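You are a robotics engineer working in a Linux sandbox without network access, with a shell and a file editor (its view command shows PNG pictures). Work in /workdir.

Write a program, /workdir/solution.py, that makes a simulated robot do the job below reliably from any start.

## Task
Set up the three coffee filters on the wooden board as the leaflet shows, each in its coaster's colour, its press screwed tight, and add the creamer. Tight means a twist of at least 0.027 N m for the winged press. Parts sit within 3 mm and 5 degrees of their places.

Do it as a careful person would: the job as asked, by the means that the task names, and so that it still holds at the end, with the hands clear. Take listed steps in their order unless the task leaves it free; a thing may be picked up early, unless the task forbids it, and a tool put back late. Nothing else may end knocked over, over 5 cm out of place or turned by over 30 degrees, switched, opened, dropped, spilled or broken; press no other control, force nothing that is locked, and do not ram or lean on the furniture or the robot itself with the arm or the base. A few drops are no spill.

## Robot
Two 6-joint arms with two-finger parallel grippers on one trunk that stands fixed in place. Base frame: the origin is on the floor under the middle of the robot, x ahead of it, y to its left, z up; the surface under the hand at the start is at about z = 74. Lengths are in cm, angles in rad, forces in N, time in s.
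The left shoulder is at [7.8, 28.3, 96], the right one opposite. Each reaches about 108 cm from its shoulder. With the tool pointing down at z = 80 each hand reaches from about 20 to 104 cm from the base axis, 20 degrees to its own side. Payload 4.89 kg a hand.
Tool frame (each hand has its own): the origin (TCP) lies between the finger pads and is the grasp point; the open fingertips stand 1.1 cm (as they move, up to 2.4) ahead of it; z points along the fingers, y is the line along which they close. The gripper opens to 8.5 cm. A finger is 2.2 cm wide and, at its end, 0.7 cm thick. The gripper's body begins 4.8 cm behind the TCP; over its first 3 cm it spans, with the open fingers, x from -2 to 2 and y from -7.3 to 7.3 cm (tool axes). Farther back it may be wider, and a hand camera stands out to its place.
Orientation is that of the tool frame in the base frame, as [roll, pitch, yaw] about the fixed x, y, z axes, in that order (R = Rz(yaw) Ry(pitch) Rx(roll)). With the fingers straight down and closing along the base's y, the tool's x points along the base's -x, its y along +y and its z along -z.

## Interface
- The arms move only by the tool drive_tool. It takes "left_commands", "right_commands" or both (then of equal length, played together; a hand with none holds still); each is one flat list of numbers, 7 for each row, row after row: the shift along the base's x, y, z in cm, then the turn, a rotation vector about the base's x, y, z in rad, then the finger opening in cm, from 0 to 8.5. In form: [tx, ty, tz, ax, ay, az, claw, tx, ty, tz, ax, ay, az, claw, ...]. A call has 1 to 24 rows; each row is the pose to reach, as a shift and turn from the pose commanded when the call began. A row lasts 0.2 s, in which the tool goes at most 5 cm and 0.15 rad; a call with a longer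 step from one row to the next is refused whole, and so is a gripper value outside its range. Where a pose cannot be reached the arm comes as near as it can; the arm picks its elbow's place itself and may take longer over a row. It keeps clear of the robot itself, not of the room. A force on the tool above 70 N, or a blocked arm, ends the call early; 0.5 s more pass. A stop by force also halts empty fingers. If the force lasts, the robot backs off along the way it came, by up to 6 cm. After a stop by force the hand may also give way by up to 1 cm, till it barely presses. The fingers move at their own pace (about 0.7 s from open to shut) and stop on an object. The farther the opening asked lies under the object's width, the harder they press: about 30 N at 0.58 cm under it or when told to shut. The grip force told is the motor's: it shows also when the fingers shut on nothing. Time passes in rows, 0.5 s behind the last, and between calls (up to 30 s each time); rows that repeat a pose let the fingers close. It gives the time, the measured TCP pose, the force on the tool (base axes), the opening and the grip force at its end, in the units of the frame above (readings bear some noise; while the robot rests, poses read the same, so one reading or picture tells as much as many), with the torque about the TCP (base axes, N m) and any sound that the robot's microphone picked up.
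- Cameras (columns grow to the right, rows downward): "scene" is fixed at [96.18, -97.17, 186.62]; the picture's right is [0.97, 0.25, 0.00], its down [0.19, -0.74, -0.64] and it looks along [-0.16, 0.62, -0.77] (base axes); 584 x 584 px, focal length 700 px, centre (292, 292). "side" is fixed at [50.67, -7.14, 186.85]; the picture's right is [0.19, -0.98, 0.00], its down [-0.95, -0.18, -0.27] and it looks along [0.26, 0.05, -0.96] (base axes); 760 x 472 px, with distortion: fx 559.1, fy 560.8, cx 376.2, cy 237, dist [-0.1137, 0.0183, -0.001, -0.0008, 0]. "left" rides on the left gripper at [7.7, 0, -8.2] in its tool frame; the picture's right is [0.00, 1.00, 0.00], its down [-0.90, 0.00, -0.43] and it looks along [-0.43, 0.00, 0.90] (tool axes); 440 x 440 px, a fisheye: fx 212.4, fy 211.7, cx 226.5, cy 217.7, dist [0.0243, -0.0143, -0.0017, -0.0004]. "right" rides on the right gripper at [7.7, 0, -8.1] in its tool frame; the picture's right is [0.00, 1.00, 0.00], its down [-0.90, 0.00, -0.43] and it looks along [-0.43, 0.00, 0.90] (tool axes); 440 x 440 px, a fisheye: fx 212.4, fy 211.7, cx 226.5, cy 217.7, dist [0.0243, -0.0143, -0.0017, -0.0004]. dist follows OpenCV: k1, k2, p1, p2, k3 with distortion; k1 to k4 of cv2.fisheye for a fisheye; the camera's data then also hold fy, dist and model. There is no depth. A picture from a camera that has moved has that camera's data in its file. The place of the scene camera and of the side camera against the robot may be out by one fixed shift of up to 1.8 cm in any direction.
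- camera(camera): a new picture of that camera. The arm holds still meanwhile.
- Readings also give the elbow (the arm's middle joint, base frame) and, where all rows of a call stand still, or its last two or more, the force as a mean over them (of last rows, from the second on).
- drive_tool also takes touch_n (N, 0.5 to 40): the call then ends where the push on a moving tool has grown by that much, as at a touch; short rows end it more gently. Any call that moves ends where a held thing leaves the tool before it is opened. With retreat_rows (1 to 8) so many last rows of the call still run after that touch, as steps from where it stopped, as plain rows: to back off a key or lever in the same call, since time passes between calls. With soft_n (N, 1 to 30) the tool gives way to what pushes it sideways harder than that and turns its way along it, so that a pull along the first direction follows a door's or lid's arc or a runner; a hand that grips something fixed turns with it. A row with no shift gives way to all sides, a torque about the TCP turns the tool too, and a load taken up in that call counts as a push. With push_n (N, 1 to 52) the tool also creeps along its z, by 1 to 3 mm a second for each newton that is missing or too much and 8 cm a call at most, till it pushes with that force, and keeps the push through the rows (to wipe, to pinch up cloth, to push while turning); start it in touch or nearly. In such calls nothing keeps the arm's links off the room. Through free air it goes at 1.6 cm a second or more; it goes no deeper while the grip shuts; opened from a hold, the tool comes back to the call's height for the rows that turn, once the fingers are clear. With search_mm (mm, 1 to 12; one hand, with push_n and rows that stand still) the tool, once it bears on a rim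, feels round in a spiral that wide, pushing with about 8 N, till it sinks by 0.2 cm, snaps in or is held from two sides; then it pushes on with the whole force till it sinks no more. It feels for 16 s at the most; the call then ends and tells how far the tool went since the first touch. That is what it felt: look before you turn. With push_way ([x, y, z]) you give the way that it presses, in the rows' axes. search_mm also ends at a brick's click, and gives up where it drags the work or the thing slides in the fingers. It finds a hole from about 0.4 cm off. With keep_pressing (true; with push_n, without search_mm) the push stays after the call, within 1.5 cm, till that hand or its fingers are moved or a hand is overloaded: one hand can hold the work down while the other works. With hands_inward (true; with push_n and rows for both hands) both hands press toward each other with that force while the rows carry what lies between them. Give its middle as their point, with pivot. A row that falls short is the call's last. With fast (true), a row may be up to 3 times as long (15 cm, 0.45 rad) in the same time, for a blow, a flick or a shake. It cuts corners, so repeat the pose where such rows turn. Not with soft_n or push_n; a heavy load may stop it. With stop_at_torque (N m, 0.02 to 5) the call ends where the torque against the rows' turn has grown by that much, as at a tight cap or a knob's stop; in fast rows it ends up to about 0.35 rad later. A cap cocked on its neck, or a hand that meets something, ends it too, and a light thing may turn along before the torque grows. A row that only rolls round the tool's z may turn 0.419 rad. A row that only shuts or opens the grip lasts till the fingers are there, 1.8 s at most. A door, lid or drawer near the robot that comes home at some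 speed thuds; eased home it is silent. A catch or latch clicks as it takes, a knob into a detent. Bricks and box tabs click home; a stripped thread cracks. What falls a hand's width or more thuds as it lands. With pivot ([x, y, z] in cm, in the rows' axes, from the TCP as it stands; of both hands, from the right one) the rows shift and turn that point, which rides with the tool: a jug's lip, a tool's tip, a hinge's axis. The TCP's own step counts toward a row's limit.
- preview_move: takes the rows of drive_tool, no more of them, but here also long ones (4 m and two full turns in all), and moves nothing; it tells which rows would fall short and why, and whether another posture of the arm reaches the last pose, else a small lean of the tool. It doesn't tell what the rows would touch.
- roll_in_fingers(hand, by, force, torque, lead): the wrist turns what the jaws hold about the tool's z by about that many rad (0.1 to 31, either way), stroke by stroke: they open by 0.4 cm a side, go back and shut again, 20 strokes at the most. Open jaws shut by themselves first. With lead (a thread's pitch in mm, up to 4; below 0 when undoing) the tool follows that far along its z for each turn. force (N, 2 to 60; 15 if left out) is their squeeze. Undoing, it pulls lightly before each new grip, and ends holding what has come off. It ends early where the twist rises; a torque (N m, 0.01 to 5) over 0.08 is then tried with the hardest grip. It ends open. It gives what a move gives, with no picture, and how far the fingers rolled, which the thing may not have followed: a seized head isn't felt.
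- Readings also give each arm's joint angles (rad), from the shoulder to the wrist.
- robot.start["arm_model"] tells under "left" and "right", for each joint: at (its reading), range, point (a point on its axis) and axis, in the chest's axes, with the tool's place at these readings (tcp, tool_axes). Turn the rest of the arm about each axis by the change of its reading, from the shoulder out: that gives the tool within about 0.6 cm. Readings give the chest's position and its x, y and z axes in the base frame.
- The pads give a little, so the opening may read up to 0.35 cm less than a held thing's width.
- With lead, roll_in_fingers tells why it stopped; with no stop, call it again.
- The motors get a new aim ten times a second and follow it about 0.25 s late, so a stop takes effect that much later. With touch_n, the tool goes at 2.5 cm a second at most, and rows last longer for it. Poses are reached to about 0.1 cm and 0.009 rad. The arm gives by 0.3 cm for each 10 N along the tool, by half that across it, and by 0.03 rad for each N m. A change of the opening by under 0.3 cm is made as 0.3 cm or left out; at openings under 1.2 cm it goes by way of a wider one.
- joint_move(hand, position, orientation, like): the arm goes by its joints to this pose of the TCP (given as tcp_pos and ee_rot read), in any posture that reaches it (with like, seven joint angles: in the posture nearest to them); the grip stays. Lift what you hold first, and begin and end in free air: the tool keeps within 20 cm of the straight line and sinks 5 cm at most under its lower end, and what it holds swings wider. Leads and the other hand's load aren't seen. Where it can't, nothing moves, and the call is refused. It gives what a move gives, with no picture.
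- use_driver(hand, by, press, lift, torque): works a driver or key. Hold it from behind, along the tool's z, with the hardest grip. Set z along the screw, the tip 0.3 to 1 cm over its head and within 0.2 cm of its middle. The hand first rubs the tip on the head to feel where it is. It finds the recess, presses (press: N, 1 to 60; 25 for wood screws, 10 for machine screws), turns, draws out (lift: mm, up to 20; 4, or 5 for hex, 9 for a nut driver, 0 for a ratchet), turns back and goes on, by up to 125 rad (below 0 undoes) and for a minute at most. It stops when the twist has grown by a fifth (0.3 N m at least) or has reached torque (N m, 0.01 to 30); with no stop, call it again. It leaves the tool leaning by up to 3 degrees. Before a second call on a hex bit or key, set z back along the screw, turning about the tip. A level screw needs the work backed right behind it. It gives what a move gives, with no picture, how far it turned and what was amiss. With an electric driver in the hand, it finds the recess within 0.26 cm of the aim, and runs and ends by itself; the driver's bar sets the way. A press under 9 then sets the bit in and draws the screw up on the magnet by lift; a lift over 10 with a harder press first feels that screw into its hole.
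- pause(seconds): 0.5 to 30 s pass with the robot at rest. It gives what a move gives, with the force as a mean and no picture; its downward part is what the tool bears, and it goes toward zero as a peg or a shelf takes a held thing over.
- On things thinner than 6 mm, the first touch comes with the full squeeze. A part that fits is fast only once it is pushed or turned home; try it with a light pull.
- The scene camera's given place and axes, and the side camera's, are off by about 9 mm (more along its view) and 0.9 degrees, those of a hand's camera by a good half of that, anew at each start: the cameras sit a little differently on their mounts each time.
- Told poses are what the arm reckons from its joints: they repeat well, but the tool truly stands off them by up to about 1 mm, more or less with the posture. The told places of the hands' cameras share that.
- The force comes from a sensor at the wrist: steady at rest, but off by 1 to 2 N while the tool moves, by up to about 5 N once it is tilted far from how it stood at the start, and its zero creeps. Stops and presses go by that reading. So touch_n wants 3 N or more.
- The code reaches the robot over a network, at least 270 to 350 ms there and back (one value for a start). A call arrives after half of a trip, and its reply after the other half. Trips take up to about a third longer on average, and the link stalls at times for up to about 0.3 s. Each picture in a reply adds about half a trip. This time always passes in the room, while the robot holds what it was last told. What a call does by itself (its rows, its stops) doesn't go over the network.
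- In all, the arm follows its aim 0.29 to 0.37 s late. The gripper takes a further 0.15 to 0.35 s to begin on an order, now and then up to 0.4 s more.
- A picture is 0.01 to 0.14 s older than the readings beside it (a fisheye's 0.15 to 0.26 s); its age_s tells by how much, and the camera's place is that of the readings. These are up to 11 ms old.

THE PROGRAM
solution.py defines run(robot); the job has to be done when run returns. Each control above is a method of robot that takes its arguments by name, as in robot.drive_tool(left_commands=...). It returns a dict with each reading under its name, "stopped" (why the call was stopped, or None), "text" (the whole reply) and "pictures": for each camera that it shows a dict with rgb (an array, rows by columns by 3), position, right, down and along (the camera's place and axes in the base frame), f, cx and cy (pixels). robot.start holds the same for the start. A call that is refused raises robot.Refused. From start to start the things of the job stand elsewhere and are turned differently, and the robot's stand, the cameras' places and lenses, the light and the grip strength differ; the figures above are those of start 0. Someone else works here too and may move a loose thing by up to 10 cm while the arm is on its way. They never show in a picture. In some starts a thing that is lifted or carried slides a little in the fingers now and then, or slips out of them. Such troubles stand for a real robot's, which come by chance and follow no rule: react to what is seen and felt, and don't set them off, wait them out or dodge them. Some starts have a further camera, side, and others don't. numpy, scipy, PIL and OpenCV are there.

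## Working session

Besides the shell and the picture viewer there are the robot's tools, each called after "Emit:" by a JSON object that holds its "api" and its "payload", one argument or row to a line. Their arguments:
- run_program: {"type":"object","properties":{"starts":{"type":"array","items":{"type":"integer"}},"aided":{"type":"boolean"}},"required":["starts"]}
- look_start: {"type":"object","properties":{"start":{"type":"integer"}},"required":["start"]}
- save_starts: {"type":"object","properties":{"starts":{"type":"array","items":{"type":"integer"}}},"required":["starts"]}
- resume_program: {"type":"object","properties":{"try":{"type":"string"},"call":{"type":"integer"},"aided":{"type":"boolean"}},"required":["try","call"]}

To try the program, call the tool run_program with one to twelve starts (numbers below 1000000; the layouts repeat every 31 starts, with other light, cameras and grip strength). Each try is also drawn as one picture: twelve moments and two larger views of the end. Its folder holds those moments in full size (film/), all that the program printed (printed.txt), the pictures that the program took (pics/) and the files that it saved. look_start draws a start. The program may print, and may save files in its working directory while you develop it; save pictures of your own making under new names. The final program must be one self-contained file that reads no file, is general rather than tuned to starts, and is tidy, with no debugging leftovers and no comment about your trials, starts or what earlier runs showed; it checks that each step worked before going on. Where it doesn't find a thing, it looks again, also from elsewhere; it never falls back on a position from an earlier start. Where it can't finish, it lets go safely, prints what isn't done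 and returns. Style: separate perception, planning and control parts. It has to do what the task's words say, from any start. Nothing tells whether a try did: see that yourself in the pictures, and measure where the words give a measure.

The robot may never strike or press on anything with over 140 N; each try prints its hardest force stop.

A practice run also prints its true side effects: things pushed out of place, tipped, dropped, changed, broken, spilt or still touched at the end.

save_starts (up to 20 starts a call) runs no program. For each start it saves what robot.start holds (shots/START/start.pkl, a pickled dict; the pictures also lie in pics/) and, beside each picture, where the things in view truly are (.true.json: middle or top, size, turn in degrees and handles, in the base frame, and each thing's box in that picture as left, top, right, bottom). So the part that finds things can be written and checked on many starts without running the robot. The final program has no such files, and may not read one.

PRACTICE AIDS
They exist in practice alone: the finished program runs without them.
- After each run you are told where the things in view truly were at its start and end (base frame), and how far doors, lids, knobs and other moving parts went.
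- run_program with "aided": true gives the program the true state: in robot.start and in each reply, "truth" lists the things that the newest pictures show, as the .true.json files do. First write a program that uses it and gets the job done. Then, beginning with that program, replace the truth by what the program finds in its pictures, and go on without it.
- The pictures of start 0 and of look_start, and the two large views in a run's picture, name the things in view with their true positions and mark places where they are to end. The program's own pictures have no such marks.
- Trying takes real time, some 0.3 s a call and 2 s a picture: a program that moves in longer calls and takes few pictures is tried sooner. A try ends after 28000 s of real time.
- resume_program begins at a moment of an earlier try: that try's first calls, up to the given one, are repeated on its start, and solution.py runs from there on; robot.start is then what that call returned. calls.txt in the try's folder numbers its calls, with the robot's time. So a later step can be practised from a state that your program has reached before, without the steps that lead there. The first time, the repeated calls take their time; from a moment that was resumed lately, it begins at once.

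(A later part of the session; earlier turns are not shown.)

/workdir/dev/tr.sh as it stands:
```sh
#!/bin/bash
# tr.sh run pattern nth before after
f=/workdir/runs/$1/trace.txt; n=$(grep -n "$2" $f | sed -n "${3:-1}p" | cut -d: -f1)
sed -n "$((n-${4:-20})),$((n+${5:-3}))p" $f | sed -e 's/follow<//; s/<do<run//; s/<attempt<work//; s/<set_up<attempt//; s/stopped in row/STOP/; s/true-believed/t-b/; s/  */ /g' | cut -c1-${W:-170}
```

Emit:
{"api": "run_program", "payload": {
  "starts": [17,18,19,20,21,22,23,24,25,26,27,28],
  "aided": true
}}

```text
start 17: the program ran to its end; ended at 1379 s after 615 calls; force stops 0; side effects: none; picture: runs/024_start17/film.png
truly, at the start (base frame, cm): short glass middle [56.7, 12.9, 77.8], turned -7.0 degrees; red drip plate middle [91.1, 4.2, 74.9], turned -102.0 degrees; red brewing cup middle [91.3, -23.8, 76.7], turned -81.0 degrees; red phin lid middle [92.3, 35.6, 75.9], turned 46.0 degrees; short glass middle [87.5, 25.8, 77.8], turned 12.0 degrees; gold drip plate middle [90.8, -12.3, 74.9], turned -71.0 degrees; gold brewing cup middle [93.9, -38.5, 76.7], turned -144.0 degrees; gold phin lid middle [55.7, 24.7, 75.9], turned -59.0 degrees; short glass middle [58.0, 1.3, 77.8], turned -10.0 degrees; blue drip plate middle [92.1, 47.3, 74.9], turned -15.0 degrees; blue brewing cup middle [81.2, -27.0, 76.7], turned -43.0 degrees; blue phin lid middle [66.9, 38.5, 75.9], turned 172.0 degrees; china creamer middle [76.6, 35.9, 76.5], turned 138.0 degrees; winged press middle [57.5, -17.0, 75.6], turned -86.0 degrees; winged press middle [58.8, -30.1, 75.6], turned -179.0 degrees; winged press middle [73.9, -40.5, 75.6], turned 89.0 degrees
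truly, at the end (base frame, cm): short glass middle [73.1, 15.5, 79.6], turned -9.0 degrees; red drip plate middle [73.1, 15.4, 83.6], turned 33.0 degrees; red brewing cup middle [73.0, 15.4, 86.3], turned 90.0 degrees; red phin lid middle [72.9, 15.5, 90.3], turned 77.0 degrees; short glass middle [73.1, -5.5, 79.6], turned -36.0 degrees; gold drip plate middle [73.0, 4.9, 83.6], turned 164.0 degrees; gold brewing cup middle [73.1, 4.9, 86.3], turned 89.0 degrees; gold phin lid middle [73.0, 4.9, 90.3], turned -118.0 degrees; short glass middle [73.0, 5.0, 79.6], turned -27.0 degrees; blue drip plate middle [73.0, -5.5, 83.6], turned -7.0 degrees; blue brewing cup middle [73.1, -5.5, 86.3], turned 88.0 degrees; blue phin lid middle [73.0, -5.5, 90.3], turned -161.0 degrees; china creamer middle [73.0, -13.0, 78.3], turned -147.0 degrees; winged press middle [73.1, 4.9, 87.4], turned -45.0 degrees; winged press middle [73.1, -5.5, 87.4], turned -60.0 degrees
cpu 51.8 sim 1379.0

start 18: the program ran to its end; ended at 2058 s after 940 calls; force stops 0; side effects: none; picture: runs/024_start18/film.png
truly, at the start (base frame, cm): short glass middle [100.2, 28.7, 77.8], turned 24.0 degrees; red drip plate middle [88.0, 1.3, 74.9], turned -62.0 degrees; red brewing cup middle [86.1, -21.4, 76.7], turned 117.0 degrees; red phin lid middle [73.0, 32.7, 75.9], turned -66.0 degrees; short glass middle [84.6, 24.3, 77.8], turned -114.0 degrees; gold drip plate middle [89.9, -10.2, 74.9], turned -92.0 degrees; gold brewing cup middle [70.3, -38.5, 76.7], turned 164.0 degrees; gold phin lid middle [101.8, 41.9, 75.9], turned -93.0 degrees; short glass middle [88.5, 33.6, 77.8], turned -66.0 degrees; blue drip plate middle [89.4, 14.0, 74.9], turned -89.0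 degrees; blue brewing cup middle [72.5, -22.2, 76.7], turned -84.0 degrees; blue phin lid middle [67.7, 42.5, 75.9], turned -135.0 degrees; china creamer middle [83.2, 45.0, 76.5], turned 86.0 degrees; winged press middle [60.5, -4.4, 75.6], turned -90.0 degrees; winged press middle [81.4, -41.2, 75.6], turned -22.0 degrees; winged press middle [53.4, -12.4, 75.6], turned -141.0 degrees
truly, at the end (base frame, cm): short glass middle [94.4, 21.1, 76.7], turned 175.0 degrees; red drip plate middle [73.1, 15.5, 83.6], turned 67.0 degrees; red brewing cup middle [73.0, 15.4, 86.3], turned -89.0 degrees; red phin lid middle [73.0, 15.3, 90.3], turned -7.0 degrees; short glass middle [73.1, 15.5, 79.6], turned -116.0 degrees; gold drip plate middle [73.1, 5.0, 83.6], turned -37.0 degrees; gold brewing cup middle [73.2, 5.0, 86.3], turned -91.0 degrees; gold phin lid middle [73.1, 5.0, 90.3], turned 13.0 degrees; short glass middle [73.1, 4.9, 79.6], turned -112.0 degrees; blue drip plate middle [59.1, 10.9, 74.9], turned -44.0 degrees; blue brewing cup middle [72.5, -22.2, 76.7], turned -84.0 degrees; blue phin lid middle [67.7, 42.5, 75.9], turned -135.0 degrees; china creamer middle [73.0, -13.1, 78.3], turned -21.0 degrees; winged press middle [73.0, 15.4, 87.4], turned -127.0 degrees; winged press middle [81.4, -41.2, 75.6], turned -22.0 degrees; winged press middle [73.2, 5.0, 87.4], turned 30.0 degrees
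trouble with the glass of the blue filter: it slipped out of the fingers
trouble with the glass of the blue filter: the part could not be brought within reach
trouble with the glass of the blue filter: the part could not be brought within reach
trouble with the glass of the blue filter: the part could not be brought within reach
trouble with the glass of the blue filter: the part could not be brought within reach
trouble with the glass of the blue filter: the part could not be brought within reach
NOT DONE: the glass of the blue filter, and what comes after it there
cpu 131.7 sim 2057.3

start 19: the program ran to its end; ended at 1414 s after 657 calls; force stops 0; side effects: none; picture: runs/024_start19/film.png
truly, at the start (base frame, cm): short glass middle [65.9, 34.6, 77.8], turned -178.0 degrees; red drip plate middle [86.0, -6.1, 74.9], turned 7.0 degrees; red brewing cup middle [98.7, -41.2, 76.7], turned -86.0 degrees; red phin lid middle [54.7, 13.3, 75.9], turned -15.0 degrees; short glass middle [70.8, 16.6, 77.8], turned 16.0 degrees; gold drip plate middle [90.4, -27.1, 74.9], turned -59.0 degrees; gold brewing cup middle [89.1, -45.1, 76.7], turned 90.0 degrees; gold phin lid middle [53.3, 23.7, 75.9], turned 24.0 degrees; short glass middle [83.4, 20.6, 77.8], turned 167.0 degrees; blue drip plate middle [90.7, 5.1, 74.9], turned 180.0 degrees; blue brewing cup middle [77.4, -40.5, 76.7], turned 141.0 degrees; blue phin lid middle [102.1, 24.2, 75.9], turned -123.0 degrees; china creamer middle [93.6, 33.7, 76.5], turned -119.0 degrees; winged press middle [60.7, -3.8, 75.6], turned 48.0 degrees; winged press middle [55.3, -40.7, 75.6], turned -122.0 degrees; winged press middle [61.1, -30.7, 75.6], turned -90.0 degrees
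truly, at the end (base frame, cm): short glass middle [73.1, -15.5, 79.6], turned 74.0 degrees; red drip plate middle [72.9, 5.5, 83.6], turned 123.0 degrees; red brewing cup middle [73.0, 5.5, 86.3], turned 90.0 degrees; red phin lid middle [72.9, 5.5, 90.3], turned -29.0 degrees; short glass middle [73.0, 5.5, 79.6], turned -16.0 degrees; gold drip plate middle [73.0, -5.1, 83.6], turned 11.0 degrees; gold brewing cup middle [73.0, -5.1, 86.3], turned 90.0 degrees; gold phin lid middle [73.0, -5.1, 90.3], turned -49.0 degrees; short glass middle [73.0, -5.0, 79.6], turned 135.0 degrees; blue drip plate middle [73.0, -15.5, 83.6], turned -78.0 degrees; blue brewing cup middle [73.0, -15.5, 86.3], turned -88.0 degrees; blue phin lid middle [73.0, -15.5, 90.3], turned 148.0 degrees; china creamer middle [73.0, -23.0, 78.3], turned 135.0 degrees; winged press middle [73.0, -15.5, 87.4], turned 77.0 degrees; winged press middle [73.0, 5.5, 87.4], turned 129.0 degrees; winged press middle [73.0, -5.1, 87.4], turned -179.0 degrees
the press is not where it was
the gold lid is not where it was
cpu 75.0 sim 1414.0

start 20: the program ran to its end; ended at 1441 s after 636 calls; force stops 0; side effects: none; picture: runs/024_start20/film.png
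truly, at the start (base frame, cm): short glass middle [85.9, 38.0, 77.8], turned 77.0 degrees; red drip plate middle [88.9, -12.7, 74.9], turned 173.0 degrees; red brewing cup middle [77.0, -49.4, 76.7], turned -19.0 degrees; red phin lid middle [90.0, 48.8, 75.9], turned -142.0 degrees; short glass middle [104.7, 37.2, 77.8], turned -88.0 degrees; gold drip plate middle [92.2, -23.8, 74.9], turned 86.0 degrees; gold brewing cup middle [86.9, -35.1, 76.7], turned 89.0 degrees; gold phin lid middle [80.1, 26.1, 75.9], turned 10.0 degrees; short glass middle [58.8, 8.9, 77.8], turned -132.0 degrees; blue drip plate middle [89.9, 14.6, 74.9], turned 12.0 degrees; blue brewing cup middle [72.8, -29.3, 76.7], turned 169.0 degrees; blue phin lid middle [67.2, 32.8, 75.9], turned 60.0 degrees; china creamer middle [67.3, 21.6, 76.5], turned 31.0 degrees; winged press middle [90.0, -46.3, 75.6], turned -143.0 degrees; winged press middle [58.4, -36.8, 75.6], turned -117.0 degrees; winged press middle [57.0, -17.6, 75.6], turned -125.0 degrees
truly, at the end (base frame, cm): short glass middle [73.0, 0.0, 79.6], turned -1.0 degrees; red drip plate middle [73.0, 10.5, 83.6], turned 53.0 degrees; red brewing cup middle [73.1, 10.5, 86.3], turned -90.0 degrees; red phin lid middle [73.0, 10.5, 90.3], turned 159.0 degrees; short glass middle [73.0, -10.5, 79.6], turned -165.0 degrees; gold drip plate middle [73.0, 0.0, 83.6], turned 95.0 degrees; gold brewing cup middle [73.1, 0.0, 86.3], turned 91.0 degrees; gold phin lid middle [73.0, 0.0, 90.3], turned -20.0 degrees; short glass middle [73.0, 10.5, 79.6], turned -118.0 degrees; blue drip plate middle [73.1, -10.4, 83.6], turned 42.0 degrees; blue brewing cup middle [73.0, -10.5, 86.3], turned -91.0 degrees; blue phin lid middle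 [73.1, -10.4, 90.3], turned 149.0 degrees; china creamer middle [73.0, -18.1, 78.3], turned -14.0 degrees; winged press middle [73.0, -10.5, 87.4], turned -17.0 degrees; winged press middle [73.1, 0.0, 87.4], turned 90.0 degrees
the press is no longer where it was
the table has changed
cpu 90.3 sim 1441.1

start 21: the program ran to its end; ended at 1436 s after 650 calls; force stops 0; side effects: none; picture: runs/024_start21/film.png
truly, at the start (base frame, cm): short glass middle [49.8, 6.5, 77.8], turned 29.0 degrees; red drip plate middle [86.8, -0.4, 74.9], turned -72.0 degrees; red brewing cup middle [93.8, -23.5, 76.7], turned 1.0 degrees; red phin lid middle [97.7, 35.9, 75.9], turned 155.0 degrees; short glass middle [77.1, 36.5, 77.8], turned 78.0 degrees; gold drip plate middle [87.2, -14.5, 74.9], turned -97.0 degrees; gold brewing cup middle [74.9, -48.4, 76.7], turned 58.0 degrees; gold phin lid middle [61.0, 9.4, 75.9], turned -80.0 degrees; short glass middle [77.6, 49.4, 77.8], turned -173.0 degrees; blue drip plate middle [78.6, 23.5, 74.9], turned 119.0 degrees; blue brewing cup middle [83.5, -34.9, 76.7], turned -77.0 degrees; blue phin lid middle [53.6, 33.5, 75.9], turned 52.0 degrees; china creamer middle [90.5, 21.7, 76.5], turned 61.0 degrees; winged press middle [68.6, -31.2, 75.6], turned -69.0 degrees; winged press middle [60.6, -2.0, 75.6], turned 1.0 degrees; winged press middle [94.5, -33.1, 75.6], turned 179.0 degrees
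truly, at the end (base frame, cm): short glass middle [73.1, 10.5, 79.6], turned 56.0 degrees; red drip plate middle [73.1, 10.5, 83.6], turned -52.0 degrees; red brewing cup middle [73.1, 10.5, 86.3], turned 91.0 degrees; red phin lid middle [73.0, 10.5, 90.3], turned 96.0 degrees; short glass middle [73.1, 0.0, 79.6], turned 16.0 degrees; gold drip plate middle [73.1, 0.0, 83.6], turned 5.0 degrees; gold brewing cup middle [73.1, -0.1, 86.3], turned -90.0 degrees; gold phin lid middle [73.0, -0.1, 90.3], turned -66.0 degrees; short glass middle [73.1, -10.5, 79.6], turned 64.0 degrees; blue drip plate middle [73.1, -10.5, 83.6], turned 77.0 degrees; blue brewing cup middle [73.1, -10.5, 86.3], turned -91.0 degrees; blue phin lid middle [73.0, -10.5, 90.3], turned -22.0 degrees; china creamer middle [73.0, -18.0, 78.3], turned -15.0 degrees; winged press middle [73.1, -10.5, 87.4], turned 57.0 degrees; winged press middle [73.1, -0.1, 87.4], turned 123.0 degrees; winged press middle [73.1, 10.5, 87.4], turned 64.0 degrees
cpu 69.1 sim 1436.3

start 22: the program ran to its end; ended at 1324 s after 577 calls; force stops 0; side effects: none; picture: runs/024_start22/film.png
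truly, at the start (base frame, cm): short glass middle [95.4, 19.5, 77.8], turned -53.0 degrees; red drip plate middle [88.0, -8.6, 74.9], turned 40.0 degrees; red brewing cup middle [89.2, -34.4, 76.7], turned 48.0 degrees; red phin lid middle [76.4, 36.1, 75.9], turned 16.0 degrees; short glass middle [85.2, 21.8, 77.8], turned -28.0 degrees; gold drip plate middle [71.5, -40.7, 74.9], turned -134.0 degrees; gold brewing cup middle [51.0, -23.2, 76.7], turned 62.0 degrees; gold phin lid middle [71.5, 19.7, 75.9], turned -124.0 degrees; short glass middle [65.5, 37.0, 77.8], turned -55.0 degrees; blue drip plate middle [89.1, 6.4, 74.9], turned -37.0 degrees; blue brewing cup middle [81.6, -49.2, 76.7], turned -88.0 degrees; blue phin lid middle [55.8, 1.1, 75.9], turned -124.0 degrees; china creamer middle [49.8, 21.7, 76.5], turned -1.0 degrees; winged press middle [60.9, -30.6, 75.6], turned -19.0 degrees; winged press middle [56.8, -42.1, 75.6], turned -6.0 degrees; winged press middle [86.5, -19.6, 75.6], turned 118.0 degrees
truly, at the end (base frame, cm): short glass middle [73.1, -5.0, 79.6], turned -115.0 degrees; red drip plate middle [73.0, 5.4, 83.6], turned 124.0 degrees; red brewing cup middle [73.0, 5.4, 86.3], turned 90.0 degrees; red phin lid middle [72.9, 5.4, 90.3], turned -43.0 degrees; short glass middle [73.0, 5.5, 79.6], turned -76.0 degrees; gold drip plate middle [73.0, -5.0, 83.6], turned -8.0 degrees; gold brewing cup middle [73.1, -5.1, 86.3], turned -90.0 degrees; gold phin lid middle [73.0, -5.1, 90.3], turned -154.0 degrees; short glass middle [73.0, -15.5, 79.6], turned -163.0 degrees; blue drip plate middle [72.9, -15.5, 83.6], turned -153.0 degrees; blue brewing cup middle [72.9, -15.5, 86.3], turned 89.0 degrees; blue phin lid middle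 [72.9, -15.5, 90.3], turned -169.0 degrees; china creamer middle [73.0, -23.1, 78.3], turned -61.0 degrees; winged press middle [72.9, -15.5, 87.4], turned -31.0 degrees; winged press middle [73.1, -5.1, 87.4], turned -64.0 degrees; winged press middle [73.0, 5.4, 87.4], turned -2.0 degrees
cpu 51.6 sim 1323.6

start 23: the program ran to its end; ended at 2333 s after 1097 calls; force stops 0; side effects: none; picture: runs/024_start23/film.png
truly, at the start (base frame, cm): short glass middle [93.4, 18.6, 77.8], turned 81.0 degrees; red drip plate middle [96.0, -6.6, 74.9], turned -163.0 degrees; red brewing cup middle [88.2, -34.9, 76.7], turned 174.0 degrees; red phin lid middle [70.4, 31.0, 75.9], turned 69.0 degrees; short glass middle [96.1, 30.4, 77.8], turned 83.0 degrees; gold drip plate middle [94.7, -21.2, 74.9], turned -52.0 degrees; gold brewing cup middle [85.7, -44.4, 76.7], turned -100.0 degrees; gold phin lid middle [63.3, -1.2, 75.9], turned -90.0 degrees; short glass middle [78.9, 16.7, 77.8], turned 56.0 degrees; blue drip plate middle [95.1, 6.1, 74.9], turned -64.0 degrees; blue brewing cup middle [63.8, -24.1, 76.7], turned 56.0 degrees; blue phin lid middle [86.7, 40.0, 75.9], turned 65.0 degrees; china creamer middle [55.1, 7.5, 76.5], turned 160.0 degrees; winged press middle [58.4, -37.8, 75.6], turned 97.0 degrees; winged press middle [112.5, -35.1, 75.6], turned -69.0 degrees; winged press middle [69.1, -33.8, 75.6], turned -61.0 degrees
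truly, at the end (base frame, cm): short glass middle [78.1, -5.1, 79.6], turned 32.0 degrees; red drip plate middle [78.0, 5.4, 83.6], turned -105.0 degrees; red brewing cup middle [77.9, 5.3, 86.3], turned -91.0 degrees; red phin lid middle [77.9, 5.3, 90.3], turned 9.0 degrees; short glass middle [77.9, -15.5, 79.6], turned 8.0 degrees; gold drip plate middle [78.1, -5.1, 83.6], turned 116.0 degrees; gold brewing cup middle [78.1, -5.2, 86.3], turned 90.0 degrees; gold phin lid middle [78.0, -5.1, 90.3], turned -94.0 degrees; short glass middle [78.0, 5.4, 79.6], turned 23.0 degrees; blue drip plate middle [78.0, -15.5, 83.6], turned -109.0 degrees; blue brewing cup middle [78.0, -15.6, 86.3], turned 45.0 degrees; blue phin lid middle [86.7, 40.0, 75.9], turned 65.0 degrees; china creamer middle [78.0, -23.1, 78.3], turned 114.0 degrees; winged press middle [78.1, -5.2, 87.4], turned 77.0 degrees; winged press middle [112.5, -35.1, 75.6], turned -69.0 degrees; winged press middle [77.9, 5.3, 87.4], turned -124.0 degrees
trouble with the press of the gold filter: it slipped out of the fingers
trouble with the press of the gold filter: it slipped out of the fingers
trouble with the press of the blue filter: the part could not be brought within reach
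trouble with the press of the blue filter: the part could not be brought within reach
trouble with the press of the blue filter: the part could not be brought within reach
trouble with the press of the blue filter: the part could not be brought within reach
trouble with the press of the blue filter: it slipped out of the fingers
trouble with the press of the blue filter: the part could not be brought within reach
NOT DONE: the press of the blue filter, and what comes after it there
cpu 158.4 sim 2332.5

start 24: the program ran to its end; ended at 1361 s after 613 calls; force stops 0; side effects: none; picture: runs/024_start24/film.png
truly, at the start (base frame, cm): short glass middle [100.9, 20.2, 77.8], turned 176.0 degrees; red drip plate middle [86.5, -8.0, 74.9], turned -90.0 degrees; red brewing cup middle [67.6, -36.0, 76.7], turned 75.0 degrees; red phin lid middle [86.8, 32.5, 75.9], turned -171.0 degrees; short glass middle [54.4, 18.5, 77.8], turned 110.0 degrees; gold drip plate middle [90.5, -19.6, 74.9], turned 165.0 degrees; gold brewing cup middle [77.0, -42.6, 76.7], turned 176.0 degrees; gold phin lid middle [68.7, 20.3, 75.9], turned 160.0 degrees; short glass middle [86.8, 20.5, 77.8], turned 87.0 degrees; blue drip plate middle [89.8, 3.6, 74.9], turned -34.0 degrees; blue brewing cup middle [78.8, -57.5, 76.7], turned 141.0 degrees; blue phin lid middle [51.4, 29.5, 75.9], turned 19.0 degrees; china creamer middle [85.4, 45.8, 76.5], turned 104.0 degrees; winged press middle [88.9, -39.0, 75.6], turned -179.0 degrees; winged press middle [68.1, -47.1, 75.6], turned 146.0 degrees; winged press middle [90.8, -29.0, 75.6], turned -167.0 degrees
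truly, at the end (base frame, cm): short glass middle [73.1, -15.6, 79.6], turned 98.0 degrees; red drip plate middle [73.0, 5.6, 83.6], turned 126.0 degrees; red brewing cup middle [73.0, 5.6, 86.3], turned -88.0 degrees; red phin lid middle [73.0, 5.5, 90.3], turned 115.0 degrees; short glass middle [73.1, -5.1, 79.6], turned 78.0 degrees; gold drip plate middle [73.1, -5.0, 83.6], turned -150.0 degrees; gold brewing cup middle [73.1, -5.1, 86.3], turned -90.0 degrees; gold phin lid middle [73.0, -5.0, 90.3], turned 90.0 degrees; short glass middle [73.1, 5.5, 79.6], turned 40.0 degrees; blue drip plate middle [73.0, -15.6, 83.6], turned 68.0 degrees; blue brewing cup middle [73.0, -15.6, 86.3], turned -90.0 degrees; blue phin lid middle [73.0, -15.5, 90.3], turned -57.0 degrees; china creamer middle [73.0, -23.1, 78.3], turned -15.0 degrees; winged press middle [73.0, 5.6, 87.4], turned 167.0 degrees; winged press middle [73.1, -5.1, 87.4], turned -41.0 degrees; winged press middle [73.0, -15.6, 87.4], turned 87.0 degrees
cpu 52.6 sim 1361.2

start 25: the program ran to its end; ended at 1420 s after 649 calls; force stops 0; side effects: none; picture: runs/024_start25/film.png
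truly, at the start (base frame, cm): short glass middle [97.6, 24.0, 77.8], turned 102.0 degrees; red drip plate middle [86.4, -14.9, 74.9], turned -101.0 degrees; red brewing cup middle [102.7, -44.6, 76.7], turned -54.0 degrees; red phin lid middle [61.9, 19.7, 75.9], turned -88.0 degrees; short glass middle [51.8, -1.7, 77.8], turned 26.0 degrees; gold drip plate middle [87.2, -26.6, 74.9], turned 0.0 degrees; gold brewing cup middle [68.1, -60.2, 76.7], turned 151.0 degrees; gold phin lid middle [82.7, 30.2, 75.9], turned -151.0 degrees; short glass middle [80.7, 20.7, 77.8], turned 67.0 degrees; blue drip plate middle [87.8, 0.6, 74.9], turned -106.0 degrees; blue brewing cup middle [82.9, -36.6, 76.7], turned -179.0 degrees; blue phin lid middle [105.6, 13.0, 75.9], turned 68.0 degrees; china creamer middle [62.1, 8.7, 76.5], turned 93.0 degrees; winged press middle [60.9, -20.0, 75.6], turned -80.0 degrees; winged press middle [78.9, -52.7, 75.6], turned -61.0 degrees; winged press middle [74.3, -40.6, 75.6], turned -92.0 degrees
truly, at the end (base frame, cm): short glass middle [73.0, -20.5, 79.6], turned 24.0 degrees; red drip plate middle [73.1, 0.4, 83.6], turned -76.0 degrees; red brewing cup middle [73.1, 0.4, 86.3], turned 88.0 degrees; red phin lid middle [73.0, 0.4, 90.3], turned -28.0 degrees; short glass middle [73.0, 0.4, 79.6], turned 23.0 degrees; gold drip plate middle [73.0, -10.1, 83.6], turned 71.0 degrees; gold brewing cup middle [72.9, -10.1, 86.3], turned -91.0 degrees; gold phin lid middle [72.9, -10.1, 90.3], turned 119.0 degrees; short glass middle [73.0, -10.1, 79.6], turned 20.0 degrees; blue drip plate middle [73.0, -20.4, 83.6], turned -90.0 degrees; blue brewing cup middle [73.0, -20.5, 86.3], turned -90.0 degrees; blue phin lid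 middle [73.1, -20.4, 90.3], turned -6.0 degrees; china creamer middle [73.0, -28.1, 78.3], turned 48.0 degrees; winged press middle [73.1, 0.4, 87.4], turned 104.0 degrees; winged press middle [73.0, -20.5, 87.4], turned 155.0 degrees; winged press middle [72.9, -10.1, 87.4], turned 73.0 degrees
cpu 59.1 sim 1420.0

start 26: the program ran to its end; ended at 1304 s after 605 calls; force stops 0; side effects: none; picture: runs/024_start26/film.png
truly, at the start (base frame, cm): short glass middle [61.5, 20.3, 77.8], turned -30.0 degrees; red drip plate middle [64.1, 3.9, 74.9], turned 71.0 degrees; red brewing cup middle [98.8, -40.0, 76.7], turned -78.0 degrees; red phin lid middle [73.7, 31.0, 75.9], turned -100.0 degrees; short glass middle [87.3, 29.4, 77.8], turned 48.0 degrees; gold drip plate middle [92.2, -8.1, 74.9], turned -51.0 degrees; gold brewing cup middle [96.1, -24.8, 76.7], turned -173.0 degrees; gold phin lid middle [73.5, 17.3, 75.9], turned -75.0 degrees; short glass middle [83.8, 17.1, 77.8], turned 161.0 degrees; blue drip plate middle [91.5, 4.0, 74.9], turned -90.0 degrees; blue brewing cup middle [85.4, -42.0, 76.7], turned 0.0 degrees; blue phin lid middle [93.7, 18.5, 75.9], turned -47.0 degrees; china creamer middle [95.9, 28.5, 76.5], turned -173.0 degrees; winged press middle [67.4, -16.9, 75.6], turned -78.0 degrees; winged press middle [70.5, -40.0, 75.6], turned 58.0 degrees; winged press middle [88.5, -23.1, 75.6], turned -92.0 degrees
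truly, at the end (base frame, cm): short glass middle [78.1, -5.1, 79.6], turned 27.0 degrees; red drip plate middle [78.0, 5.5, 83.6], turned 166.0 degrees; red brewing cup middle [77.9, 5.5, 86.3], turned 90.0 degrees; red phin lid middle [77.9, 5.5, 90.3], turned -129.0 degrees; short glass middle [78.0, -15.5, 79.6], turned -29.0 degrees; gold drip plate middle [78.1, -5.2, 83.6], turned -17.0 degrees; gold brewing cup middle [78.2, -5.2, 86.3], turned -90.0 degrees; gold phin lid middle [78.1, -5.2, 90.3], turned -135.0 degrees; short glass middle [78.1, 5.5, 79.6], turned 159.0 degrees; blue drip plate middle [77.9, -15.5, 83.6], turned -81.0 degrees; blue brewing cup middle [78.0, -15.6, 86.3], turned 91.0 degrees; blue phin lid middle [77.9, -15.5, 90.3], turned -107.0 degrees; china creamer middle [78.0, -23.1, 78.3], turned 127.0 degrees; winged press middle [77.9, 5.5, 87.4], turned -87.0 degrees; winged press middle [78.0, -15.6, 87.4], turned -120.0 degrees; winged press middle [78.2, -5.2, 87.4], turned 151.0 degrees
cpu 51.6 sim 1304.2

start 27: the program ran to its end; ended at 1389 s after 640 calls; force stops 0; side effects: none; picture: runs/024_start27/film.png
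truly, at the start (base frame, cm): short glass middle [89.5, 17.2, 77.8], turned -88.0 degrees; red drip plate middle [90.6, -8.4, 74.9], turned -11.0 degrees; red brewing cup middle [72.0, -33.5, 76.7], turned -149.0 degrees; red phin lid middle [76.7, 31.7, 75.9], turned 139.0 degrees; short glass middle [94.6, 37.1, 77.8], turned -80.0 degrees; gold drip plate middle [88.3, -27.0, 74.9], turned -92.0 degrees; gold brewing cup middle [82.6, -57.0, 76.7], turned 158.0 degrees; gold phin lid middle [58.0, 10.4, 75.9], turned 27.0 degrees; short glass middle [75.0, 22.3, 77.8], turned -82.0 degrees; blue drip plate middle [90.1, 4.0, 74.9], turned -105.0 degrees; blue brewing cup middle [56.3, -41.1, 76.7], turned 2.0 degrees; blue phin lid middle [61.3, 22.2, 75.9], turned -78.0 degrees; china creamer middle [96.0, 27.9, 76.5], turned 14.0 degrees; winged press middle [60.1, -13.4, 75.6], turned 78.0 degrees; winged press middle [91.9, -42.8, 75.6], turned 171.0 degrees; winged press middle [98.3, -28.9, 75.6], turned 63.0 degrees
truly, at the end (base frame, cm): short glass middle [73.1, -5.0, 79.6], turned -121.0 degrees; red drip plate middle [73.0, 5.5, 83.6], turned 31.0 degrees; red brewing cup middle [73.0, 5.4, 86.3], turned -89.0 degrees; red phin lid middle [73.0, 5.5, 90.3], turned 93.0 degrees; short glass middle [73.1, -15.5, 79.6], turned 171.0 degrees; gold drip plate middle [73.1, -5.1, 83.6], turned -31.0 degrees; gold brewing cup middle [73.1, -5.1, 86.3], turned -90.0 degrees; gold phin lid middle [73.1, -5.1, 90.3], turned -33.0 degrees; short glass middle [73.1, 5.5, 79.6], turned -69.0 degrees; blue drip plate middle [73.1, -15.6, 83.6], turned -80.0 degrees; blue brewing cup middle [73.1, -15.7, 86.3], turned 89.0 degrees; blue phin lid middle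 [73.0, -15.6, 90.3], turned -153.0 degrees; china creamer middle [72.9, -22.9, 78.6], turned -91.0 degrees; winged press middle [73.0, 5.4, 87.4], turned -129.0 degrees; winged press middle [73.1, -5.1, 87.4], turned -20.0 degrees; winged press middle [73.1, -15.7, 87.4], turned 34.0 degrees
the gold drip plate is not where it was
cpu 56.3 sim 1389.0

start 28: the program ran to its end; ended at 1434 s after 636 calls; force stops 0; side effects: none; picture: runs/024_start28/film.png
truly, at the start (base frame, cm): short glass middle [87.5, 19.3, 77.8], turned -178.0 degrees; red drip plate middle [86.6, -4.7, 74.9], turned -91.0 degrees; red brewing cup middle [87.0, -38.4, 76.7], turned -114.0 degrees; red phin lid middle [66.9, 28.9, 75.9], turned -90.0 degrees; short glass middle [66.5, 19.8, 77.8], turned 74.0 degrees; gold drip plate middle [66.0, -35.3, 74.9], turned 141.0 degrees; gold brewing cup middle [89.8, -18.9, 76.7], turned -13.0 degrees; gold phin lid middle [98.0, 20.4, 75.9], turned 175.0 degrees; short glass middle [78.3, 23.3, 77.8], turned -128.0 degrees; blue drip plate middle [86.6, 6.6, 74.9], turned -62.0 degrees; blue brewing cup middle [100.9, -38.5, 76.7], turned -176.0 degrees; blue phin lid middle [60.5, 3.1, 75.9], turned -172.0 degrees; china creamer middle [83.5, 40.2, 76.5], turned -51.0 degrees; winged press middle [64.3, -50.1, 75.6], turned -42.0 degrees; winged press middle [58.6, -4.7, 75.6], turned 124.0 degrees; winged press middle [77.9, -47.2, 75.6], turned 79.0 degrees
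truly, at the end (base frame, cm): short glass middle [73.0, -5.0, 79.6], turned 150.0 degrees; red drip plate middle [73.0, 5.4, 83.6], turned 1.0 degrees; red brewing cup middle [73.0, 5.3, 86.3], turned 90.0 degrees; red phin lid middle [72.9, 5.4, 90.3], turned -120.0 degrees; short glass middle [73.1, 5.4, 79.6], turned 58.0 degrees; gold drip plate middle [73.0, -5.1, 83.6], turned 137.0 degrees; gold brewing cup middle [73.0, -5.2, 86.3], turned 90.0 degrees; gold phin lid middle [73.0, -5.0, 90.3], turned 114.0 degrees; short glass middle [73.1, -15.5, 79.6], turned 171.0 degrees; blue drip plate middle [73.0, -15.5, 83.6], turned -89.0 degrees; blue brewing cup middle [72.9, -15.4, 86.3], turned -89.0 degrees; blue phin lid middle [72.9, -15.5, 90.3], turned 159.0 degrees; china creamer middle [73.0, -23.0, 78.3], turned 175.0 degrees; winged press middle [72.9, -15.4, 87.4], turned 72.0 degrees; winged press middle [73.0, 5.3, 87.4], turned -61.0 degrees; winged press middle [73.0, -5.2, 87.4], turned 17.0 degrees
cpu 57.7 sim 1433.9
```

```bash
cd /workdir && W=200 dev/tr.sh 024_start18 "slipped" 1 14 70
```

```text
[ 92 207.5] STACK 1 creamer {'loose': True} [-0.01 0.01 -0. ] support 0.68
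[ 92 207.5] TRUTH stack creamer t-b [-0.06 0.02 -0.02] true [73.0, -13.1, 78.3] tilt 0 / 0.8 yaw -21.0 / -105
[ 92 207.5] PRINT done: the creamer
[ 93 210.1] L 1 [ 72.71 -12.07 87.39] [-75. 16. 0.] w 7.64 7.64 0.0 F [ 1.2 -0.1 -0.6] Tz -0.05 open_to<pick<fetch<set_up
[ 94 214.0] L 14 [99.2 28.69 87.97] [ 0. 15. -0.] w 7.64 7.64 0.0 F [ 0.6 0.5 -0.8] Tz 0.0 go<pick<fetch
[ 95 214.0] LOOK 31 left pick<fetch
[ 95 214.0] TRUTH regrip glass t-b [-0. 0.1 0.05] true [100.2, 28.7, 77.8] tilt 0 / 0.0 yaw 24.0 / 0
[ 96 216.3] L 4 [99.36 28.52 86.03] [-0. 15. 0.] w 7.64 7.64 0.0 F [ 0.3 0.9 -0.9] Tz 0.0 shift_to<pick<fetch
[ 97 219.7] L 12 {'touch_n': 4.0} [100.03 28.61 80.95] [-0. 15. 0.] w 7.64 7.64 0.1 F [ 0.4 0.5 -0.6] Tz 0.0 feel_to<pick<fetch<set_up
[ 98 219.7] LOOK 32 left pick<fetch
[ 98 219.7] TRUTH regrip glass t-b [-0.09 0.08 0.05] true [100.2, 28.7, 77.8] tilt 0 / 0.0 yaw 24.0 / 0
[ 99 222.8] L 1 [100.02 28.65 80.96] [-0. 15. -0.] w 4.84 5.62 38.2 F [ 0.7 1.4 -0.6] Tz -0.02 open_to<close_on<pick<fetch
[ 100 224.9] L 6 [100.02 28.63 84.53] [-0. 15. -0.] w 4.84 5.62 38.5 F [ 0.6 0.4 -1.9] Tz 0.0 shift_to<pick<fetch
[ 101 227.2] L 21 [97.8 25.23 87.51] [-7. 15. -0.] w 4.84 4.75 0.0 F [ 0.5 -0.3 -0.9] Tz 0.03 STOP 6 (left hand): go<aim<bring
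[ 101 227.2] PRINT trouble with the glass of the blue filter: it slipped out of the fingers
[ 102 228.8] L 1 [97.79 25.21 87.51] [-7. 15. -0.] w 6.44 6.42 0.1 F [ 0.7 0.3 -0.7] Tz 0.0 open_to<free_hand<recover<attempt
[ 103 231.2] L 7 [96.91 25.37 94.45] [-7. 15. -0.] w 6.44 6.42 0.1 F [ 0.7 0.6 -1.4] Tz -0.02 shift_to<recover<attempt
[ 104 233.3] L 5 [93.76 25.2 96.54] [-0. 10. 0.] w 6.44 6.42 0.0 F [ 0.8 0.5 -0.9] Tz -0.01 go<look_at<circle_round
[ 105 235.1] L 1 [93.76 25.2 96.53] [-0. 10. 0.] w 8.5 8.51 0.1 F [ 0.5 0.5 -0.9] Tz -0.01 open_to<look_at<circle_round<search
[ 106 235.1] LOOK 33 left look_at<circle_round<search<inspect
[ 107 238.3] L 8 [90.98 21.24 95.5 ] [30. 20. -0.] w 8.5 8.51 0.0 F [ 0.2 1.4 -0.8] Tz -0.04 go<look_at<circle_round
[ 108 238.3] LOOK 34 left look_at<circle_round<search<inspect
[ 109 244.1] L 5 [92.94 20.73 91.92] [30. 10. 0.] w 8.5 8.51 0.1 F [-0.2 0.7 -0.7] Tz 0.0 go<look_at<circle_round
[ 110 244.1] LOOK 35 left look_at<circle_round<search<inspect
[ 111 246.7] L 5 [90.7 19.31 91.58] [31. 20. -0.] w 8.5 8.51 0.0 F [ 0.2 1.2 -1.1] Tz -0.03 go<look_at<circle_round
[ 112 246.7] LOOK 36 left look_at<circle_round<search<inspect
[ 113 251.5] L 16 [91.92 24.03 91.54] [-60. 20. 0.] w 8.5 8.51 0.1 F [ 1.7 -0.6 -0.5] Tz -0.04 go<look_at<circle_round
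[ 114 251.5] LOOK 37 left look_at<circle_round<search<inspect
[ 115 262.1] L 20 [89.39 13.9 84.08] [60. -0. -0.] w 8.5 8.51 0.1 F [-0.1 0.7 -0.3] Tz 0.0 go<pick<make_room
[ 116 262.1] LOOK 38 left pick<make_room<fetch<set_up
[ 116 262.1] TRUTH regrip blue drip plate t-b [-0.04 0.07 -0.03] true [89.3, 13.9, 74.9] tilt 0 / 0.0 yaw -89.0 / 0
[ 117 264.2] L 1 [89.39 13.91 84.09] [60. -0. -0.] w 7.8 7.83 0.1 F [ 0.1 0.4 -0.3] Tz 0.0 open_to<pick<make_room<fetch
[ 118 266.0] L 4 [89.44 13.84 82.16] [60. 0. -0.] w 7.8 7.83 0.0 F [ 0. 0.1 -0.5] Tz -0.01 shift_to<pick<make_room
[ 119 269.4] L 12 {'touch_n': 4.0} [89.33 13.82 77.07] [60. -0. 0.] w 7.8 7.83 0.2 F [ 0.3 0.3 -0.3] Tz 0.01 feel_to<pick<make_room<fetch
[ 120 269.4] LOOK 39 left pick<make_room<fetch<set_up
[ 120 269.4] TRUTH regrip blue drip plate t-b [-0.05 0.04 -0.03] true [89.3, 13.9, 74.9] tilt 0 / 0.0 yaw -89.0 / 0
[ 121 272.9] L 1 [89.33 13.82 77.08] [60. -0. 0.] w 5.0 5.74 38.0 F [ 0.2 0.1 -0.5] Tz 0.0 open_to<close_on<pick<make_room
[ 122 275.1] L 6 [89.32 13.83 80.05] [60. -0. 0.] w 5.0 5.74 37.7 F [ 0.2 0.4 -1.2] Tz -0.01 shift_to<pick<make_room
[ 123 282.0] L 24 [59.03 10.87 78.44] [105. -0. 0.] w 5.0 5.74 37.7 F [ 0.3 0.7 -0.7] Tz 0.01 go<aim<bring
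[ 124 282.0] LOOK 40 left aim<bring<put_aside<make_room
[ 124 282.0] LOAD moved [-0.01 0. 0.06] [ 0. -0.7 0. ]
[ 124 282.0] TRUTH load blue drip plate t-b [-0.01 0. 0.07] true [59.0, 10.9, 76.3] tilt 0 / 0.5 yaw -44.0 / 45
[ 125 286.6] L 13 [59.02 10.9 78.47] [105. -1. -0.] w 5.0 5.74 37.3 F [ 0.5 0.1 -0.1] Tz 0.02 go<bring<put_aside
[ 126 288.0] L 2 {'touch_n': 3.0} [59.03 10.91 77.69] [105. -1. 0.] w 5.0 5.74 37.3 F [ 0.2 0.1 -0.5] Tz 0.01 feel_to<<genexpr><bring<put_aside
[ 127 289.9] L 9 {'touch_n': 3.0} [59.05 10.91 77.09] [105. -1. -0.] w 5.0 5.74 37.5 F [0.5 0.3 0.1] Tz 0.01 STOP 5 (left hand): feel_to<<genexpr><bring<put_aside
[ 128 291.4] L 1 [59.05 10.91 77.09] [105. -1. -0.] w 7.14 7.11 0.0 F [ 0.2 0. -0.3] Tz 0.0 open_to<release<put_aside<make_room
[ 129 293.8] L 7 [59.01 10.93 83.11] [105. -1. -0.] w 7.14 7.11 0.0 F [-0.1 0.3 -0.8] Tz 0.0 shift_to<release<put_aside
[ 130 296.5] L 1 [59.01 10.93 83.1 ] [105. -1. -0.] w 7.8 7.79 0.0 F [ 0. 0. -0.8] Tz 0.0 open_to<pick<make_room<fetch
[ 131 301.9] L 22 [86.91 1.03 84.29] [15. 15. 0.] w 7.8 7.79 0.2 F [ 0.3 0.7 -0.6] Tz 0.0 go<pick<make_room
[ 132 301.9] LOOK 41 left pick<make_room<fetch<set_up
[ 132 301.9] TRUTH regrip red drip plate t-b [ 0.01 0.03 -0.03] true [88.0, 1.3, 74.9] tilt 0 / 0.0 yaw -62.0 / 0
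[ 133 304.4] L 4 [87.19 1.09 82.29] [15. 15. 0.] w 7.8 7.79 0.0 F [ 0.6 0.9 -1.1] Tz 0.01 shift_to<pick<make_room
[ 134 307.8] L 12 {'touch_n': 4.0} [87.77 1.1 77.33] [15. 15. 0.] w 7.8 7.79 0.0 F [ 0.4 0.9 -0.6] Tz 0.0 feel_to<pick<make_room<fetch
[ 135 307.8] LOOK 42 left pick<make_room<fetch<set_up
[ 135 307.8] TRUTH regrip red drip plate t-b [-0.04 0.02 -0.03] true [88.0, 1.3, 74.9] tilt 0 / 0.0 yaw -62.0 / 0
[ 136 310.7] L 1 [87.76 1.09 77.35] [15. 15. 0.] w 5.0 5.74 38.0 F [ 0.4 1.2 -0.7] Tz -0.03 open_to<close_on<pick<make_room
[ 137 312.9] L 6 [87.8 1.16 80.34] [15. 15. 0.] w 5.0 5.74 38.0 F [ 0.2 0.3 -1.5] Tz 0.0 shift_to<pick<make_room
[ 138 318.9] L 20 [58.9 22.59 90.66] [75. 15. 0.] w 5.0 5.66 37.7 F [-0.1 1.2 -0.9] Tz -0.02 go<aim<bring
[ 139 321.3] L 7 [58.96 22.61 78.62] [75. 15. -0.] w 5.0 5.66 37.8 F [-0.2 1.2 -1. ] Tz -0.01 go<aim<bring
[ 140 321.3] LOOK 43 left aim<bring<put_aside<make_room
[ 140 321.3] LOAD moved [ 0.07 -0.04 0.14] [-0. -0.6 0. ]
[ 140 321.3] TRUTH load red drip plate t-b [-0.08 -0.05 0.05] true [59.0, 22.8, 76.1] tilt 0 / 0.4 yaw -2.0 / 60
[ 141 325.9] L 13 [58.98 22.74 78.86] [75. 15. 0.] w 5.0 5.66 38.1 F [-0.5 1.1 -0.7] Tz -0.02 go<bring<put_aside
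[ 142 327.4] L 2 {'touch_n': 3.0} [58.94 22.67 78.06] [75. 14. 0.] w 5.0 5.66 37.9 F [-0.2 1.4 -0.6] Tz -0.02 feel_to<<genexpr><bring<put_aside
[ 143 329.3] L 9 {'touch_n': 3.0} [58.96 22.65 77.46] [75. 14. -0.] w 5.0 5.66 37.6 F [-0.6 1. 0. ] Tz -0.04 STOP 6 (left hand): feel_to<<genexpr><bring<put_aside
[ 144 330.8] L 1 [58.96 22.65 77.46] [75. 14. -0.] w 7.06 7.07 0.1 F [-0.6 0.7 -0.6] Tz -0.04 open_to<release<put_aside<make_room
[ 145 333.3] L 7 [58.72 21.92 83.47] [75. 14. -0.] w 7.06 7.07 0.0 F [-0.5 0.7 -1.5] Tz -0.04 shift_to<release<put_aside
[ 146 338.0] L 14 [100.48 41.51 86.09] [15. 15. -0.] w 7.06 7.07 0.1 F [ 0.5 0.7 -1.3] Tz -0.01 go<pick<make_room
[ 147 338.0] LOOK 44 left pick<make_room<fetch<set_up
[ 147 338.0] TRUTH regrip gold lid t-b [-0. 0.1 -0.05] true [101.8, 41.9, 75.9] tilt 0 / 0.0 yaw -93.0 / 0
[ 148 340.6] L 1 [100.48 41.5 86.11] [15. 15. -0.] w 3.6 3.61 0.0 F [-0.1 1. -1.5] Tz -0.02 open_to<pick<make_room<fetch
[ 149 342.4] L 4 [100.83 41.53 84.15] [15. 15. 0.] w 3.6 3.61 0.0 F [ 0.8 0.7 -1. ] Tz 0.01 shift_to<pick<make_room
[ 150 345.9] L 12 {'touch_n': 4.0} [101.41 41.73 79.24] [15. 15. -0.] w 3.6 3.61 0.0 F [ 0.7 0.1 -1.4] Tz 0.02 feel_to<pick<make_room<fetch
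[ 151 345.9] LOOK 45 left pick<make_room<fetch<set_up
[ 151 345.9] TRUTH regrip gold lid t-b [-0.03 0.06 -0.05] true [101.8, 41.9, 75.9] tilt 0 / 0.0 yaw -93.0 / 0
[ 152 348.0] L 1 [101.41 41.73 79.23] [15. 15. -0.] w 0.8 1.6 25.1 F [ 0.7 0.4 -1.1] Tz 0.0 open_to<close_on<pick<make_room
[ 153 350.2] L 6 [101.42 41.65 82.16] [15. 15. -0.] w 0.8 1.6 25.4 F [ 0. 1. -1.3] Tz -0.03 shift_to<pick<make_room
[ 154 356.5] L 23 [59.03 34.55 81.26] [90. 15. -0.] w 0.8 1.6 24.9 F [-0.2 1.4 -0.3] Tz 0.0 go<aim<bring
[ 155 356.5] LOOK 46 left aim<bring<put_aside<make_room
[ 155 356.5] LOAD moved [ 0.07 -0. -0.06] [ 0. -0.3 0. ]
[ 155 356.5] TRUTH load gold lid t-b [ 0.06 0.03 -0.02] true [59.1, 34.9, 78.0] tilt 0 / 0.1 yaw -18.0 / 75
[ 156 361.2] L 13 [59.06 34.57 81.12] [90. 15. -0.] w 0.8 1.6 25.6 F [-0.4 1.2 -0.7] Tz 0.0 go<bring<put_aside
[ 157 362.8] L 3 {'touch_n': 3.0} [58.99 34.64 79.83] [90. 15. -0.] w 0.8 1.6 25.4 F [-0.5 1.6 -0.4] Tz -0.01 feel_to<<genexpr><bring<put_aside
[ 158 364.7] L 10 {'touch_n': 3.0} [59.01 34.63 79.22] [90. 15. -0.] w 0.8 1.6 25.9 F [-0.6 1.3 0.3] Tz -0.03 STOP 5 (left hand): feel_to<<genexpr><bring<put_aside
[ 159 366.3] L 1 [59.01 34.63 79.22] [90. 15. -0.] w 3.0 2.96 0.1 F [-0.7 1.5 0. ] Tz -0.02 open_to<release<put_aside<make_room
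```

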